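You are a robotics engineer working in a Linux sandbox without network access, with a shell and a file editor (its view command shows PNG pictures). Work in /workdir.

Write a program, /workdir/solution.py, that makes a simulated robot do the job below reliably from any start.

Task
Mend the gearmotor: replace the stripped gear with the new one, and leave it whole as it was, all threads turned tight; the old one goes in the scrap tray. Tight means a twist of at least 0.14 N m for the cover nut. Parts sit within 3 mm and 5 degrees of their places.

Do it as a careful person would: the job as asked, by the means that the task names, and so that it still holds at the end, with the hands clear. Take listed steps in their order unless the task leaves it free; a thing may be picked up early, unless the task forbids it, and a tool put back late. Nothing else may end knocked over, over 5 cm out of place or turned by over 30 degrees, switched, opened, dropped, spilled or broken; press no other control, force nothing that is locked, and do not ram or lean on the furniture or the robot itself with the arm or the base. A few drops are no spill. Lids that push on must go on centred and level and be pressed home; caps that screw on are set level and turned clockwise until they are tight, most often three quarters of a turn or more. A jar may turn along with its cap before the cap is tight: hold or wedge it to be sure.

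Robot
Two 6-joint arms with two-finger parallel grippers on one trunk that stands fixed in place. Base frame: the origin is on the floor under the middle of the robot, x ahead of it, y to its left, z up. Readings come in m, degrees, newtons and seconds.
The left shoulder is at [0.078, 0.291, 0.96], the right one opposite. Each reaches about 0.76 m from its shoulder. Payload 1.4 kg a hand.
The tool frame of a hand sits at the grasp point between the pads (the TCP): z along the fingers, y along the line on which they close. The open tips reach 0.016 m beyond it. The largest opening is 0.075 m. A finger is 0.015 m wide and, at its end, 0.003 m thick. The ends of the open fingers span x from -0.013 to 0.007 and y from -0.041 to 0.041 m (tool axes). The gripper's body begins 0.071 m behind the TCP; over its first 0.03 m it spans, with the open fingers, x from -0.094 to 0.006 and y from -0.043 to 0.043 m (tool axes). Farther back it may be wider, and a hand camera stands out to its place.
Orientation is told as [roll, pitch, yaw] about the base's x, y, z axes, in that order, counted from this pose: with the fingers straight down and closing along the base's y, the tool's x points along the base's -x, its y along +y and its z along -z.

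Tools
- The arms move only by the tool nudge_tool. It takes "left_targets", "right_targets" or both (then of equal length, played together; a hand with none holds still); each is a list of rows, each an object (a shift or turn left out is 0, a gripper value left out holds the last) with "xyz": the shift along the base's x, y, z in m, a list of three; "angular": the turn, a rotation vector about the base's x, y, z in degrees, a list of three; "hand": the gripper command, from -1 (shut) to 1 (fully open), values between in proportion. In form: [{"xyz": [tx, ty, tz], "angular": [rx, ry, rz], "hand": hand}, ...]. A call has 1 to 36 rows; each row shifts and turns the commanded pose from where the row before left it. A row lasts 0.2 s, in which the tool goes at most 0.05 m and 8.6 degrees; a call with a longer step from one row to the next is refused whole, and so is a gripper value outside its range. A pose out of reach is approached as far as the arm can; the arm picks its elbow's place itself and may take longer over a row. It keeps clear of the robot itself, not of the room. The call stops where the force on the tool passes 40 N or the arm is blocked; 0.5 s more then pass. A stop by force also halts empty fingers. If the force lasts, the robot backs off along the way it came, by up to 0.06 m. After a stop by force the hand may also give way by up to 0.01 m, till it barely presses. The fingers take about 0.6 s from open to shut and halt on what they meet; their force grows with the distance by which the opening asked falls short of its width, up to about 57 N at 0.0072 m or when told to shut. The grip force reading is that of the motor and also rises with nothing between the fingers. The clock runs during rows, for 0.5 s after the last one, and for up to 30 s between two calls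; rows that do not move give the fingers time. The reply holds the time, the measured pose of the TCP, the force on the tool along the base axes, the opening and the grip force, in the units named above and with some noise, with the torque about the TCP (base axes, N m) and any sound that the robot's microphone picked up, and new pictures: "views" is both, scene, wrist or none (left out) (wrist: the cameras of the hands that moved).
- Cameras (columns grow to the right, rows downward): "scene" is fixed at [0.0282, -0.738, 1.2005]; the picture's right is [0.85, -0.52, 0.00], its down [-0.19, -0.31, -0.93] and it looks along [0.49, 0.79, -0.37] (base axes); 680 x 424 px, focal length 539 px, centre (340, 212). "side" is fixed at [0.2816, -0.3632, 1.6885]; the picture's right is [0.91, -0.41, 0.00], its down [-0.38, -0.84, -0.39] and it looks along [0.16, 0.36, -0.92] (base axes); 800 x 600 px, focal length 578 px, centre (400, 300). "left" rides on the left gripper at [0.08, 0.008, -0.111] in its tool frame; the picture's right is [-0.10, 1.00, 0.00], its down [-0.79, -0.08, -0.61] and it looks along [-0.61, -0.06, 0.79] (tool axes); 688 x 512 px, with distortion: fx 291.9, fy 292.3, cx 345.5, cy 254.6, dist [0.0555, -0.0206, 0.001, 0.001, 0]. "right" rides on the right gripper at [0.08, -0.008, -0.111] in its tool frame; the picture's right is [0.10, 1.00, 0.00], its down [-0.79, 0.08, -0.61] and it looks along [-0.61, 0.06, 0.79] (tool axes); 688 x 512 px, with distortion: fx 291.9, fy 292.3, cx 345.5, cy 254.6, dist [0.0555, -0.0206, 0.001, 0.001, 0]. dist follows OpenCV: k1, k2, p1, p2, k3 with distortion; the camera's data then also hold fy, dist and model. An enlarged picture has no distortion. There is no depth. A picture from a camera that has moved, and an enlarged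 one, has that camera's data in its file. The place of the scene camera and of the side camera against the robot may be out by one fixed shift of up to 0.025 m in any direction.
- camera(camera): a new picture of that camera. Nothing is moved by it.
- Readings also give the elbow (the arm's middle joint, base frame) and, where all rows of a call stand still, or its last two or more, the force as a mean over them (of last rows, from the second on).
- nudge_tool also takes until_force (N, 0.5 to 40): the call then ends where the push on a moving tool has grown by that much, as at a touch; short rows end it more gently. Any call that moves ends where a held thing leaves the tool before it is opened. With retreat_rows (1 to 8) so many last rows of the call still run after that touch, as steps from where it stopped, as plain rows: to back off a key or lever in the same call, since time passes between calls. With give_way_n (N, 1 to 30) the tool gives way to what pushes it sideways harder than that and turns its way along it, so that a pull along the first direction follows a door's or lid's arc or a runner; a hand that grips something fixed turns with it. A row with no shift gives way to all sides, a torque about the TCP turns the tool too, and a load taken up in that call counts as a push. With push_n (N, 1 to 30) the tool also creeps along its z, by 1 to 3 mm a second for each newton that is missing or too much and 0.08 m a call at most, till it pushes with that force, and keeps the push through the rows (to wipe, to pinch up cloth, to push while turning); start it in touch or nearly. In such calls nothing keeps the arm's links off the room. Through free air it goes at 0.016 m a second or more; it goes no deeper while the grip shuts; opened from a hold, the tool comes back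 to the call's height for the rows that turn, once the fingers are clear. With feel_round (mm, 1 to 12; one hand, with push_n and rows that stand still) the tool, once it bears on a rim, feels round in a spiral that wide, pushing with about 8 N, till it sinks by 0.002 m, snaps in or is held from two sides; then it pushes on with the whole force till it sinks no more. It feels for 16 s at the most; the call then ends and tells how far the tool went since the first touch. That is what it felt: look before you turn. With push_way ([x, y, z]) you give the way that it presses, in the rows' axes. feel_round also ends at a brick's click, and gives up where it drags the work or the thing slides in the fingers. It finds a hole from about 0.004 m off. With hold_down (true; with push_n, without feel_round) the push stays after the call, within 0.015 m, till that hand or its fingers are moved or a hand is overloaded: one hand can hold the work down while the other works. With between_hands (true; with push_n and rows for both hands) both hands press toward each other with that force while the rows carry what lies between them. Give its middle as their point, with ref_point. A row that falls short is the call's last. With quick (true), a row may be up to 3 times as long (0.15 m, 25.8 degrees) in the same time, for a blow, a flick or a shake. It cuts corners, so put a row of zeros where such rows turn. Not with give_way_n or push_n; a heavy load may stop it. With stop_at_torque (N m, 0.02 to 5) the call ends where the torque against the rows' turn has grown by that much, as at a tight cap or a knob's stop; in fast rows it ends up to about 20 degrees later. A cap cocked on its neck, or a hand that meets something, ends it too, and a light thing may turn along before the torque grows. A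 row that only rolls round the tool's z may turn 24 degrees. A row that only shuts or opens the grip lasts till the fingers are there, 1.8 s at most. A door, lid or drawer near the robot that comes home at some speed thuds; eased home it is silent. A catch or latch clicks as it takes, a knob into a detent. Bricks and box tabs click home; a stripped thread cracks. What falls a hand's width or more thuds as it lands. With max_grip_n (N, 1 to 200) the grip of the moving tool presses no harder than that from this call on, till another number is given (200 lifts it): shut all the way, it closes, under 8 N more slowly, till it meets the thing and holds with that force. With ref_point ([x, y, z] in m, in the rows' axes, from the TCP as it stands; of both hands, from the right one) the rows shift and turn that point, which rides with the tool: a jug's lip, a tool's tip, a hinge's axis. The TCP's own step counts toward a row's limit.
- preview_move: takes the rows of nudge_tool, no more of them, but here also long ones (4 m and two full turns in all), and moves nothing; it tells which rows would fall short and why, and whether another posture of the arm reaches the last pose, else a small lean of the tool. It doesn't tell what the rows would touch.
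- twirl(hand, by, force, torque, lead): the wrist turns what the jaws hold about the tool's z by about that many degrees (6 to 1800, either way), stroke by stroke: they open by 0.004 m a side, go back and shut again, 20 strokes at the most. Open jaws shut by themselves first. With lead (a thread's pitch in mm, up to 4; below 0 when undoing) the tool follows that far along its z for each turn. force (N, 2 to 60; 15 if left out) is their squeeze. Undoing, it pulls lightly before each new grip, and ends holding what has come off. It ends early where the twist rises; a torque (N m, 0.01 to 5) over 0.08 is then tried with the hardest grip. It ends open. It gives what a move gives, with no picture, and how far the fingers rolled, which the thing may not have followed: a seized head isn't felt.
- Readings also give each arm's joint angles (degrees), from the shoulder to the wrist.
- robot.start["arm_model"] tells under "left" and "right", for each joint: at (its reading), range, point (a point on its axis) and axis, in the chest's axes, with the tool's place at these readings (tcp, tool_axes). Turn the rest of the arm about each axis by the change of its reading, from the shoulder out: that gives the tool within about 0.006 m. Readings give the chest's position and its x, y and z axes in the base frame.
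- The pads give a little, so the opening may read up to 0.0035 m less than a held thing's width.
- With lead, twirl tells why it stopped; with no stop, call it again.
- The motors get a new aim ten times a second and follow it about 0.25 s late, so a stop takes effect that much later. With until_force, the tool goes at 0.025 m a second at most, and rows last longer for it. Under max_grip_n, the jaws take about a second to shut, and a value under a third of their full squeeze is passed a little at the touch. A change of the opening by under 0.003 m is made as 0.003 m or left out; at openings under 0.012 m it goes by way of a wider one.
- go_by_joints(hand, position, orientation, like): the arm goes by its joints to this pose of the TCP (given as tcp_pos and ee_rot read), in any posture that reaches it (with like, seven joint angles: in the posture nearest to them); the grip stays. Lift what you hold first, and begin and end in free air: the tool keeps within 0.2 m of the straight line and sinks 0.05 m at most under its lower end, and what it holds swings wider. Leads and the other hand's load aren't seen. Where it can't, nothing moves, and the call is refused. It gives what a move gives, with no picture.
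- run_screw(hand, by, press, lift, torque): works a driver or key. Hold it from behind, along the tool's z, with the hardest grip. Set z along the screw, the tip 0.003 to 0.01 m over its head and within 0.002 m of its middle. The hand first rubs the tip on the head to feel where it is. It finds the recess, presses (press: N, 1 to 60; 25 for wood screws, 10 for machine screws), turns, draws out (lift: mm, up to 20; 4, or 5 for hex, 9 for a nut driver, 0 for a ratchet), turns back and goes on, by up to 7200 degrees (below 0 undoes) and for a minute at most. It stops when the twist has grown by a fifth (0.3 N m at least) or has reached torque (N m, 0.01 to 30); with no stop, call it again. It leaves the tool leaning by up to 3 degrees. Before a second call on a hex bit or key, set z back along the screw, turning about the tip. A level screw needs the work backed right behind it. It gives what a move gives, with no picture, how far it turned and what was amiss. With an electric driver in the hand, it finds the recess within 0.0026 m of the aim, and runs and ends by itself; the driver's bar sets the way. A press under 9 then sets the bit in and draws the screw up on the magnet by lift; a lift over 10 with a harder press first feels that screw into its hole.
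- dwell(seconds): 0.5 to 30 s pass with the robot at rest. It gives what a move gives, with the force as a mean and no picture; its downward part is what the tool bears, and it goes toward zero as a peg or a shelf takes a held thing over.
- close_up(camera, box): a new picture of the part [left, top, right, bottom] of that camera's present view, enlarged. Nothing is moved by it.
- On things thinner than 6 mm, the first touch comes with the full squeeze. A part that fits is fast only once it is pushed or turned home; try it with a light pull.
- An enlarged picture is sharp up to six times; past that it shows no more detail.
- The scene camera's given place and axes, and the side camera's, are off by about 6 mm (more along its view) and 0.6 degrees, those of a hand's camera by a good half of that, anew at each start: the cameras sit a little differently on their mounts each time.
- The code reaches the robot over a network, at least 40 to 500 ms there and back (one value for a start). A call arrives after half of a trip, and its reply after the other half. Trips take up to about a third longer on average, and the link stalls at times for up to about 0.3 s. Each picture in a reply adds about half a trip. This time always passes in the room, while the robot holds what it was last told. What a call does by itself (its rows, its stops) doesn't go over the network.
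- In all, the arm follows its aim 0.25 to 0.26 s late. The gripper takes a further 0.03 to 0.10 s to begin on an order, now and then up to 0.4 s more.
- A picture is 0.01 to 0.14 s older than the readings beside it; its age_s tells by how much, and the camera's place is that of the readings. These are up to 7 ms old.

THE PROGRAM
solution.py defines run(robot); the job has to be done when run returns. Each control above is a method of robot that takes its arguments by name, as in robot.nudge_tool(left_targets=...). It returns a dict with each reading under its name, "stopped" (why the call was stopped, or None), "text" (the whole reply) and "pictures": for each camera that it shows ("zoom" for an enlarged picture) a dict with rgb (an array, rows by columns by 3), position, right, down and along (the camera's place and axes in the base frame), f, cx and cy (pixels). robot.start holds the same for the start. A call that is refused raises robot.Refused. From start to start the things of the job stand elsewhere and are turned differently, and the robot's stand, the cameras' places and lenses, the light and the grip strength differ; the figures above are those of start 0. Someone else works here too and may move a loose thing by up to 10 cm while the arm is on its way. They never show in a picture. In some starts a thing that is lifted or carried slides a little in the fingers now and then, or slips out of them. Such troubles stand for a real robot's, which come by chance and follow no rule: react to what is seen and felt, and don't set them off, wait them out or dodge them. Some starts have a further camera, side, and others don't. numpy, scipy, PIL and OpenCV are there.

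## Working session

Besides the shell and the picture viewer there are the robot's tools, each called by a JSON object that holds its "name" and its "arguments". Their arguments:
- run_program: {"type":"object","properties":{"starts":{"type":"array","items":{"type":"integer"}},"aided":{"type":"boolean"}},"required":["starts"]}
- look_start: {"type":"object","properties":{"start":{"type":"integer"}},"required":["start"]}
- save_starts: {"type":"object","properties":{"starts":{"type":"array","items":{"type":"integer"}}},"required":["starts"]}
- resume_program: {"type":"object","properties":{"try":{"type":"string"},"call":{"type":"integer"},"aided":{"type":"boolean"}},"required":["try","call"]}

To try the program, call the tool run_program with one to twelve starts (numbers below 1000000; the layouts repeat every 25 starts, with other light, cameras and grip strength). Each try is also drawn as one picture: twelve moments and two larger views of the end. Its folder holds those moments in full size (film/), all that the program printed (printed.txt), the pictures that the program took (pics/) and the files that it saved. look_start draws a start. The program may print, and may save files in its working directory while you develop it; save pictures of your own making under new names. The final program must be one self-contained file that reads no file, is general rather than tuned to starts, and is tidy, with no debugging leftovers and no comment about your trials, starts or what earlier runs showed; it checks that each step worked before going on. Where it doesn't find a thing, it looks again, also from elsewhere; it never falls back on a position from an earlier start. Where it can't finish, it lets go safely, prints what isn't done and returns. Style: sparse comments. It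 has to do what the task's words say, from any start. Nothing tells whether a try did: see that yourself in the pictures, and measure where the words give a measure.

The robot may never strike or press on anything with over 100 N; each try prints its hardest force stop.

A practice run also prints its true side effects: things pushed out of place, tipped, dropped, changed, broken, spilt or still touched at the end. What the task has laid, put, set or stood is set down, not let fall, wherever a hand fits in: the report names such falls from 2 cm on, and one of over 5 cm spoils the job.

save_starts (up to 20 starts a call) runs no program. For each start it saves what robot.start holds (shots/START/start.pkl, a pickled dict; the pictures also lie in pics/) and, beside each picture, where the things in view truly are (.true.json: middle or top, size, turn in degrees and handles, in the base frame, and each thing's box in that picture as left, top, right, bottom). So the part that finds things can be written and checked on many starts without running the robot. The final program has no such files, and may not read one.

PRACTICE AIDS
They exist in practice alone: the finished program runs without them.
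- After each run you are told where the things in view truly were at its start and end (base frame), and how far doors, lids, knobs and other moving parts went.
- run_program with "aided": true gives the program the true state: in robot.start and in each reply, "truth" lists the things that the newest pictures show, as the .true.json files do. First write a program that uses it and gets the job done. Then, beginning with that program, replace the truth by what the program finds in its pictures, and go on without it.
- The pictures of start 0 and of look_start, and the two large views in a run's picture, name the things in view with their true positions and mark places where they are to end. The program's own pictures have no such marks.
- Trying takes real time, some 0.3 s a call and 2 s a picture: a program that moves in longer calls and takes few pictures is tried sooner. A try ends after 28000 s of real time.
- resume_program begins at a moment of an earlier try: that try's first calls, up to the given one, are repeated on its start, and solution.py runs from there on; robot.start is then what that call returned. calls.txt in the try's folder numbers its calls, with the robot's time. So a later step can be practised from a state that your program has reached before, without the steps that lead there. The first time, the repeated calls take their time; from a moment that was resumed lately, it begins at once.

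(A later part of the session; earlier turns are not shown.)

```bash
cd /workdir; cat dev/hands.py
```

```text
from scene import *
# ---------------------------------------------------------------- handling

CRUISE = BENCH + 128
PITCHES = (-35, -25, -12, 0, 15, 30, 45)
CANTS = (0, -5, 5, -10, 10, -15, 15)
LOOKOUTS = ((-38, 330), (-15, 400, 215), (15, 330), (50, 270), (25, 250))
FAR_LOOKOUTS = ((0, 400, 38), (10, 460, 32), (25, 380, 30), (-15, 340, 42))


def turned(T, heading):
    """The pose of a round part, spun about its own axis to a heading."""
    return pose(T[:3, 3], swing(Z, T[:3, 2]) @ rot(Z * heading))


class Hands:
    """Moving the arms about, and finding, taking and setting down parts. A hold is a part's pose in the hand."""

    def __init__(self, robot):
        self.robot, self.scene = robot, Scene()
        self.arms, self.busy = [Arm(robot, 'left'), Arm(robot, 'right')], None

    def st(self, arm, tag):  # dev
        P = apply(inv(self.scene.motor), arm.tips if arm.held is None else arm.load[:3, 3]) if self.scene.motor is not None else ''  # dev
        print(f'{arm.reply["time"]:7.1f}', arm.side[0], tag, P, 'w', round(arm.width, 1), 'F', arm.force, 'T', arm.torque, arm.reply.get('sound') or '')  # dev

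    @property
    def ready(self):
        return [arm for arm in self.arms if arm.anchored]

    def lookout(self, arm, azimuth, reach=290.0, height=245.0, pitch=8.0):
        azimuth *= np.sign(arm.chain.base[1])
        return hand_at(arm.chain.base * [1, 1, 0] + rot(Z * azimuth) @ [reach, 0, BENCH + height], azimuth, pitch)

    def aloft(self, arm, T):
        """The pose, raised till the fingers and their load pass over the motor."""
        lowest = apply(T, TIP)[2] if arm.held is None else apply(T @ arm.hold, arm.held.points)[:, 2].min()
        return shifted(T, Z * max(0.0, CRUISE - lowest))

    def use(self, arm):
        """Only one arm is at work; the other one waits at its last lookout."""
        if self.busy not in (None, arm):
            self.travel(self.busy, self.lookout(self.busy, *LOOKOUTS[-1]), 200, exact=False)
        self.busy = arm

    def travel(self, arm, T, speed=150.0, opening=None, exact=True):
        """Go up, over and down to a pose."""
        start, (T, *last) = arm.tool, arm.glide(T) if exact else [T]
        if norm((T - start)[:2, 3]) < 8 and norm(turn_of(T[:3, :3] @ start[:3, :3].T)) < 8:
            steps = arm.line(start, T, speed / 2)
        else:
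            up, over = self.aloft(arm, start), self.aloft(arm, T)
            steps = arm.line(start, up, speed / 2) + [up] * int(up[2, 3] > start[2, 3] + 5) + arm.sweep(up, over, speed)
            if over[2, 3] > T[2, 3] + 1:
                steps += [over] + arm.line(over, T, speed / 2)
        if opening is not None:
            steps[len(steps) // 2] = (steps[len(steps) // 2], opening)
        arm.follow(steps + last, rest=int(not exact))
        arm.trim()

    # Choosing how to hold

    def holds(self, part):
        return [inv(hand_at(Z * (part.height + 5 * np.sin(np.radians(pitch))), heading, pitch))
                for pitch in (0, 10, 20, 30, 40) for heading in ((0, 180) if part is self.scene.cover else (0,))]

    def way(self, arm, part, T, hold, cants=(0,)):
        """The best turn for a part at T in this hold, with a mark that is negative if it won't do."""
        scene, facing = self.scene, yaw_of(self.scene.back)
        points, best = None, (-9.0, T)
        headings = facing + np.arange(-165, 181, 15)
        if part.fallen:  # across the arm, where the wrist can lean far to either side
            headings = yaw_of(T[:3, 3] - arm.chain.base) + np.array([-100, -85, -70, 70, 85, 100])
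        turns = [T] if part is scene.cover else [turned(T, heading) for heading in headings]
        for turn, cant in itertools.product(turns, cants):
            G = turn @ part.canted(cant)
            H = G @ inv(hold)
            high = shifted(H, Z * max(0.0, CRUISE - T[2, 3]))
            slack = min(arm.slack(H), arm.slack(high) + 5)
            if slack < 1:
                continue
            points = scene.obstacles(T[:3, 3], [part]) if points is None else points
            clear = min(hand_clearance(H, part.width + 11, points), hand_clearance(high, part.width + 11, points) - 5)
            hidden = scene.hidden(part, T, shifted(H, 15 * Z) @ arm.camera)
            askance = abs(wrap(yaw_of(-H[:3, 0]) - facing)) / 300 + angle_between(H[:3, 2], -Z) / 200
            mark = min(slack / 16, 1) + min(clear / 8, 1) - askance - hidden / 2 - abs(cant) / 30
            best = max(best, (mark if clear > 1 else min(mark, 0) + clear - 1.5, G), key=rank)
        return best

    def stroke(self, arm, nut, hold, margin=4.0):
        """The longest range of headings through which a nut can be turned on its stud."""
        T = self.scene.motor @ nut.home
        points, runs = self.scene.obstacles(T[:3, 3], self.scene.nuts + [self.scene.cover]), [[0]]
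        headings = yaw_of(T[:3, 3] - arm.chain.base) + np.arange(-140, 141, 5)
        poses = [turned(T, heading) @ inv(hold) for heading in headings]
        good = [min(arm.slack(H), arm.slack(shifted(H, 25 * Z)) + 5) > margin and hand_clearance(H, 30, points) > 5
                for H in poses]
        runs += [[heading for _, heading in run] for fine, run in itertools.groupby(zip(good, headings), rank) if fine]
        run = max(runs, key=len)
        return run[0], run[-1]

    def mark(self, arm, part, T, hold, cants):
        if part in self.scene.nuts and T[2, 3] > BENCH + POST_TOP:
            low, high = self.stroke(arm, part, hold, 9.0)
            return (high - low - 30 - 1.5 * angle_between(hold[2, :3], -Z)) / 100
        return self.way(arm, part, T, hold, cants)[0]

    def choose(self, part, places, arms=None, cants=(0,)):
        """The mark, arm and hold that serve best at all the places."""
        options = [(min(self.mark(arm, part, T, hold, cants) for T in places), arm, hold)
                   for arm in arms or self.ready for hold in self.holds(part)]
        print('   choose', part.name, ' '.join(f'{a.side[0]}{angle_between(h[2, :3], -Z):.0f}:{m:.2f}' for m, a, h in options if m > -0.3))  # dev
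        return max(options, key=lambda option: option[0] + 0.15 * (option[1] is self.busy and option[0] > 0))

    def spot(self, part, holds, near):
        """A free place on the bench that each (arm, hold) can serve, or None."""
        scene = self.scene
        taken = ~scene.mat
        for other in scene.parts:
            for T in (other.berth, None if other.seated else other.T):
                if T is not None and other is not part:
                    taken = taken | scene.footprint(other, T)
        room = scene.gaps(taken)
        long = part is scene.cover
        cells = scene.cells[::3, ::3][room[::3, ::3] > (14 if long else part.radius) + 20]
        cost = norm(cells[:, :2] - near[:2], axis=1) + 2 * np.maximum(0, (cells - scene.motor[:3, 3]) @ scene.back)
        best = (np.inf, None)
        for k in np.argsort(cost)[:1500]:
            for turn in (0, -30, 30, -60, 60, 90) if long else (0,):
                T = pose(cells[k], rot(Z * turn) @ scene.motor[:3, :3])
                price = cost[k] + abs(turn)
                if price > best[0]:
                    continue
                under = np.rint((apply(T, part.points)[:, :2] - scene.cells[0, 0, :2]) / scene.CELL).astype(int)
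                if room[tuple(np.clip(under, 0, np.array(room.shape) - 1).T)].min() > 16:
                    mark = min(self.way(arm, part, T, hold)[0] for arm, hold in holds)
                    if mark > 0:
                        best = min(best, (price + 250 * (2 - mark), T), key=rank)
            if cost[k] + 40 > best[0]:
                break
        return best[1]

    # Looking

    def close_view(self, arm, part, T):
        middle, field = apply(T, Z * part.middle), np.clip(6 * part.radius - 15, 55, 115)
        return arm.look(middle, np.clip(norm(middle - arm.eye()[:3, 3]) / field, 1.3, 4))

    def look(self, arm, part, T):
        """A close and a whole view of a part's place. They also correct the arm by the motor."""
        views = [arm.look(), self.close_view(arm, part, T)]
        self.scene.fix(arm, views)
        self.shot(arm, ('held ' if arm.held is part else 'over ') + part.name, views)  # dev
        return views if part.radius > 50 else views[::-1]

    def shot(self, arm, tag, views):  # dev
        keep_shot(self, arm, tag, views)  # dev

    def check_place(self, arm, part, close):
        """See that a loose part is where it is thought to be, and correct that. A close hand shades its colour."""
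        scene = self.scene
        views = self.look(arm, part, scene.where(part))
        if part.seated or scene.hidden(part, part.T, arm.eye()) > 0.6:
            return
        spread = (3, 3, 1.5, 1, 1, 2) if close else (5, 5, 2, 1, 1, 4)
        mark, T = scene.recognise(arm, views, part, part.T, spread, part.dropped or not part.square)
        if mark < 0.42 or not (close and mark > 0.6 or scene.tinted(arm, views[0], part, T)):
            part.decoys.append(part.T[:3, 3])
            part.lose(part.T)
            raise Trouble(f'the {part.name} is not where it was')
        if angle_between(T[:3, 2], part.T[:3, 2]) > 22:
            self.locate(part, T)
            raise Trouble(f'the {part.name} lies otherwise than it seemed')
        part.T = T

    def check_hold(self, arm, pushed=False):
        """See how the part lies in the fingers. A push may have tipped it, but only a clear view can tell."""
        part = arm.held
        views = self.look(arm, part, arm.load)
        for spread, need in (((2, 2, 1.5, 1, 3 if pushed else 1, 2), 0.7), ((2, 2, 1.5, 0.3, 0.3, 2), 0.35),
                             ((0.2 * part.radius + 2, 3, 4, 6, 8, 3), 0.5)):
            mark, T = self.scene.sight(arm, views, part, arm.load, spread)
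            if mark > need:
                arm.hold = inv(arm.tool) @ T
                return
        raise Trouble(f'the {part.name} has shifted in the fingers')

    def check_seat(self, arm, part):
        """See that a part that was let go sits right down in its place."""
        home = self.scene.motor @ part.home
        mark, part.rise = self.scene.on_pin(arm, self.look(arm, part, home), part)
        print('   seat', round(mark, 2), round(part.rise, 1))  # dev
        if mark < 0.35:
            part.lose(home, True)
            raise Trouble(f'the {part.name} is not in its place')
        if not part.at_home:
            raise Trouble(f'the {part.name} stands too high')
        part.rise = 0.0

    def spy(self, arm, view, part, present=False):
        """The mark and pose of the best likeness of a loose part in a view. A present view can be enlarged."""
        scene = self.scene
        patches = scene.patches(arm, view, part)[:3]
        if present and part is not scene.tray:
            patches += scene.patches(arm, view, part, DECK)[:1]
        spread = (12, 12, 1.5, 1, 1, 8) if part is scene.tray else (4, 4, 3, 5, 5, 5)
        fits = [(0.0, None)]
        for _, T in patches:
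            if sum(norm(T[:3, 3] - decoy) < 12 for decoy in part.decoys) < 2:
                views = [self.close_view(arm, part, T), view] if present and part.radius < 50 else [view]
                mark, T = scene.recognise(arm, views, part, T, spread, True)
                fits.append((mark * scene.tinted(arm, views[0], part, T), T))
        return max(fits, key=rank)

    def vantage(self, point):
        """An arm and a pose from which its camera looks down on a point as steeply as it can, or None."""
        options = []
        for arm, turn, lean in itertools.product(self.ready, (0, -40, 40, -75, 75), (8, 25)):
            out = rot(Z * yaw_of(point - arm.chain.base))
            R = out @ rot(-Y * lean) @ hand_turn(turn, 0)
            for short in range(-60, 300, 30):
                eye = np.r_[point[:2], BENCH + 300] - out @ (X * short + rot(Z * turn) @ X * 90)
                T = pose(eye - R @ arm.camera[:3, 3], R)
                column, row = arm.whole.project(apply(inv(T @ arm.camera), point)) / arm.whole.size
                fine = abs(column - 0.5) < 0.35 and 0.14 < row < 0.4 and arm.slack(T) > 2 and arm.joints_for(T)[2] < 120
                if fine and hand_clearance(T, 75, self.scene.obstacles(T[:3, 3])) > 20:
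                    options.append((norm((eye - point)[:2]) + abs(turn) / 4 + 50 * (arm is not self.busy), arm, T))
        return min(options, key=rank)[1:] if options else None

    def inspect(self, point):
        """Look down on a point, and bring the chart up to date. Returns the arm and its view, or None."""
        vantage = self.vantage(point)
        if vantage is None:
            return None
        arm, T = vantage
        self.use(arm)
        self.travel(arm, T, 200, exact=False)
        view = arm.look()
        self.scene.fix(arm, [view])
        self.scene.chart(view, arm.eye(view))
        self.scene.raise_terrain()
        self.shot(arm, 'search new gear', [view, view])  # dev
        return arm, view

    def find(self, part):
        """Search for a part, from where it was last seen outward."""
        scene = self.scene
        last = scene.motor[:3, 3] + 70 * scene.back if part.last is None else part.last[:3, 3]
        points = [apply(scene.motor, X * u) + behind * scene.back
                  for u in range(-260, 521, 130) for behind in (70, -110, -240)]
        points = [last] + sorted(points, key=lambda point: norm(point - last))
        for count, point in enumerate(2 * points):
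            if count == len(points):
                part.decoys, part.dropped = [], True
            try:
                seen = self.inspect(point)
            except Trouble:
                continue
            if seen is None:
                continue
            arm, view = seen
            mark, T = self.spy(arm, view, part, True)
            if point is last and part.home is not None and norm((last - apply(scene.motor, part.home[:3, 3]))[:2]) < 12:
                seated, rise = scene.on_pin(arm, [self.close_view(arm, part, scene.motor @ part.home), view], part)
                if seated > max(mark, 0.55):
                    part.seated, part.square, part.fallen = True, True, False
                    part.rise = min(rise, THREAD_START) if part in scene.nuts else rise
                    return
            if mark > 0.55:
                self.locate(part, T)
                return
        raise Lost(f'the {part.name} is nowhere to be seen')

    def locate(self, part, T):
        tilt = angle_between(T[:3, 2], Z)
        part.square, part.fallen = part is self.scene.tray or tilt < 4 and T[2, 3] < BENCH + 3, tilt > 35
        part.T = pose([*T[:2, 3], BENCH], rot(Z * yaw_of(T[:3, 0]))) if part.square else T
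        self.scene.low |= self.scene.footprint(part, T, 8)
        self.scene.raise_terrain()
        print('   found', part.name, apply(inv(self.scene.motor), T[:3, 3]), 'tilt', round(angle_between(T[:3, 2], Z), 1))  # dev

    def survey(self):
        """Find the motor, the new gear and the tray, calibrate the arms and chart the bench."""
        scene, views = self.scene, {arm: [] for arm in self.arms}
        for arm in self.arms:
            arm.go(shifted(arm.tool, Z * max(0.0, BENCH + 220 - arm.tips[2])), 100)
            self.travel(arm, self.lookout(arm, *LOOKOUTS[-1]), 200, 75, exact=False)
        for arm in self.arms:
            close = []
            for lookout in LOOKOUTS:
                self.travel(arm, self.lookout(arm, *lookout), 220, exact=False)
                views[arm].append(arm.look())
                close.append(arm.look(apply(arm.tool, 8 * Z), 2.6))
            arm.calibrate(close)
            scene.anchor(arm, views[arm])
            print('   anchor', arm.side, arm.anchored, arm.camera[:3, 3])  # dev
        for (turn, reach, pitch), arm in itertools.product(FAR_LOOKOUTS, self.arms):
            if not arm.anchored:
                base = arm.chain.base
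                azimuth = -30 if scene.motor is None else yaw_of(scene.motor[:3, 3] - base) * np.sign(base[1])
                self.use(arm)
                self.travel(arm, self.lookout(arm, max(azimuth + turn, -55), reach, 225, pitch), 200, exact=False)
                views[arm].append(arm.look())
                scene.anchor(arm, views[arm][-1:])
                print('   anchor', arm.side, arm.anchored)  # dev
        if scene.motor is None:
            raise Lost('the gearmotor is nowhere to be seen')
        seen = [(arm, view) for arm in self.ready for view in views[arm]]
        for arm, view in seen:
            scene.fix(arm, [view])
        for arm, view in seen:
            scene.chart(view, arm.eye(view))
        scene.raise_terrain()
        print('motor', scene.motor[:3, 3], yaw_of(scene.motor[:3, 0]))  # dev
        seen += filter(None, [self.inspect(apply(scene.motor, X * u) + 70 * scene.back) for u in (-60, 60)])
        for part in (scene.tray, scene.new):
            mark, T = max((self.spy(arm, view, part) for arm, view in seen), key=rank)
            if mark > 0.55:
                self.locate(part, T)
            else:
                self.find(part)

    # Taking and setting down

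    def take(self, arm, part, hold, cants=(0,)):
        def facing(T):
            return T if part is self.scene.cover else turned(T, yaw_of(G[:3, 0]))

        G = self.way(arm, part, self.scene.where(part), hold, cants)[1]
        grasp = inv(facing(self.scene.where(part))) @ G @ inv(hold)
        self.seize(arm, part, hold, lambda T: facing(T) @ grasp)

    def seize(self, arm, part, hold, grasp):
        """Close in on a part and lift it. The grasp gives the hand's pose for the part's, which each look corrects."""
        def over(height):
            return shifted(grasp(self.scene.where(part)), Z * height)

        self.use(arm)
        self.travel(arm, self.aloft(arm, over(25)), opening=part.width + 11, exact=False)
        self.check_place(arm, part, False)
        arm.place(over(20), 9, 80)
        self.check_place(arm, part, True)
        arm.place(over(0))
        self.st(arm, 'at ' + part.name)  # dev
        arm.follow([0.0])
        self.st(arm, 'gripped')  # dev
        self.lift(arm, part, over(0) @ hold)

    def confirm(self, arm, part):
        """Shut fingers that don't hold the part leave its place in doubt."""
        if not arm.grips(part):
            part.lose(self.scene.where(part), True)
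            raise Trouble(f'the fingers missed the {part.name}')

    def lift(self, arm, part, T):
        """Raise the gripped part from its pose, straight up while it is on a pin."""
        self.confirm(arm, part)
        arm.held, arm.hold = part, inv(arm.tool) @ T
        guided, part.seated, part.T, part.rise, part.decoys = part.seated, False, None, 0.0, []
        start = arm.tool
        if guided:
            arm.go(shifted(start, Z * (part.entry + 5)), 25)
            self.st(arm, 'drawn')  # dev
        arm.go(self.aloft(arm, start), 60)

    def hover(self, arm, T):
        """Carry the load to over a pose, and look."""
        self.travel(arm, self.aloft(arm, self.way(arm, arm.held, T, arm.hold)[1] @ inv(arm.hold)), exact=False)
        view = arm.look()
        self.scene.fix(arm, [view])
        self.shot(arm, 'hover ' + arm.held.name, [view, view])  # dev
        return view

    def set_down(self, arm, T):
        """Lower the load till what lies under it takes it over."""
        part = arm.held
        G = self.way(arm, part, T, arm.hold)[1]
        self.travel(arm, shifted(G, 8 * Z) @ inv(arm.hold))
        for depth in (5, 9, 13, 17):
            arm.go(shifted(G, -depth * Z) @ inv(arm.hold), 20)
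            self.st(arm, f'down {depth}')  # dev
            if arm.load[2, 3] > G[2, 3] - depth + 2:
                break
        part.T, part.square, part.berth = pose([*arm.load[:2, 3], G[2, 3]], G[:3, :3]), True, None
        arm.open(part.width + 11)
        arm.go(shifted(arm.tool, 30 * Z))
        if part.fallen:
            part.lose(part.T, True)

    def put_aside(self, arm, holds, near):
        """Set the load on a free place."""
        part, scene = arm.held, self.scene
        for _ in range(4):
            T, part.berth = self.spot(part, holds, near) if part.berth is None else part.berth, None
            if T is None:
                raise Trouble(f'there is no free place for the {part.name}')
            if scene.still_bare(arm, self.hover(arm, T), scene.footprint(part, T, 8)):
                break
        self.set_down(arm, T)

    # Standing a fallen part up

    def astride(self, part, heading, pitch, T):
        """The hand's pose across the girth of a part at T, as deep as the bench allows."""
        H = pose(apply(T, part.core), hand_turn(heading, pitch)) @ pose(5 * Z - TIP)
        return shifted(H, Z * max(0.0, BENCH + 2 - apply(H, HAND_POINTS)[:, 2].min()))

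    def turn_over(self, part):
        """Take a fallen part with the hand leaning one way, and set it down leaning the other way."""
        T, options = part.T, []
        points, level = self.scene.obstacles(T[:3, 3], [part]), angle_between(T[:3, 2], -Z) < 15
        for arm, turn, pitch in itertools.product(self.ready, range(0, 360, 20 if level else 180), PITCHES):
            heading = yaw_of(T[:3, 2]) + turn
            H = self.astride(part, heading, pitch, T)
            slack = min(arm.slack(H), arm.slack(self.aloft(arm, H)) + 5, 15)
            if slack > 2 and hand_clearance(H, part.width + 11, points) > 2:
                for then in PITCHES:
                    end = hand_at(0, 0, then)
                    G = end @ inv(H) @ T
                    lowest = np.vstack([apply(G, part.points), apply(end, HAND_POINTS)])[:, 2].min()
                    hold = inv(end) @ pose([*apply(G, part.core)[:2], lowest])
                    cost = angle_between(G[:3, 2], Z) + (abs(pitch) + abs(then)) / 20 - slack / 3
                    cost += self.flip_cost(angle_between(G[:3, 2], Z))  # dev
                    options.append((cost, arm, then, hold, functools.partial(self.astride, part, heading, pitch)))
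        tried = set()
        for _, arm, then, hold, grasp in sorted(options, key=rank):
            if (arm, then) not in tried:
                tried.add((arm, then))
                part.berth = self.spot(part, [(arm, hold)], T[:3, 3])
                if part.berth is not None:
                    print('   turn over', arm.side, 'tilt', round(angle_between(T[:3, 2], Z)), 'heading, pitch', np.round(grasp.args[1:]), 'then', then, 'cost', round(_), apply(inv(self.scene.motor), part.berth[:3, 3]))  # dev
                    self.seize(arm, part, hold, grasp)
                    return self.put_aside(arm, [(arm, hold)], T[:3, 3])
        part.lose(T)
        raise Trouble(f'the fallen {part.name} can\'t be reached')

    def flip_cost(self, tilt):  # dev
        return 0  # dev


from keep import keep_shot  # dev
```

```bash
cd /workdir; ls runs | tail -30
```

```text
040_start238
041_start227
042_start216
043_start231
044_start231
045_start231
046_start250
046_start251
046_start253
046_start254
046_start257
046_start258
046_start260
046_start261
046_start262
046_start264
046_start265
046_start267
047_start275
047_start277
047_start278
047_start283
047_start286
047_start289
047_start290
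047_start291
047_start292
047_start293
047_start294
047_start298
```

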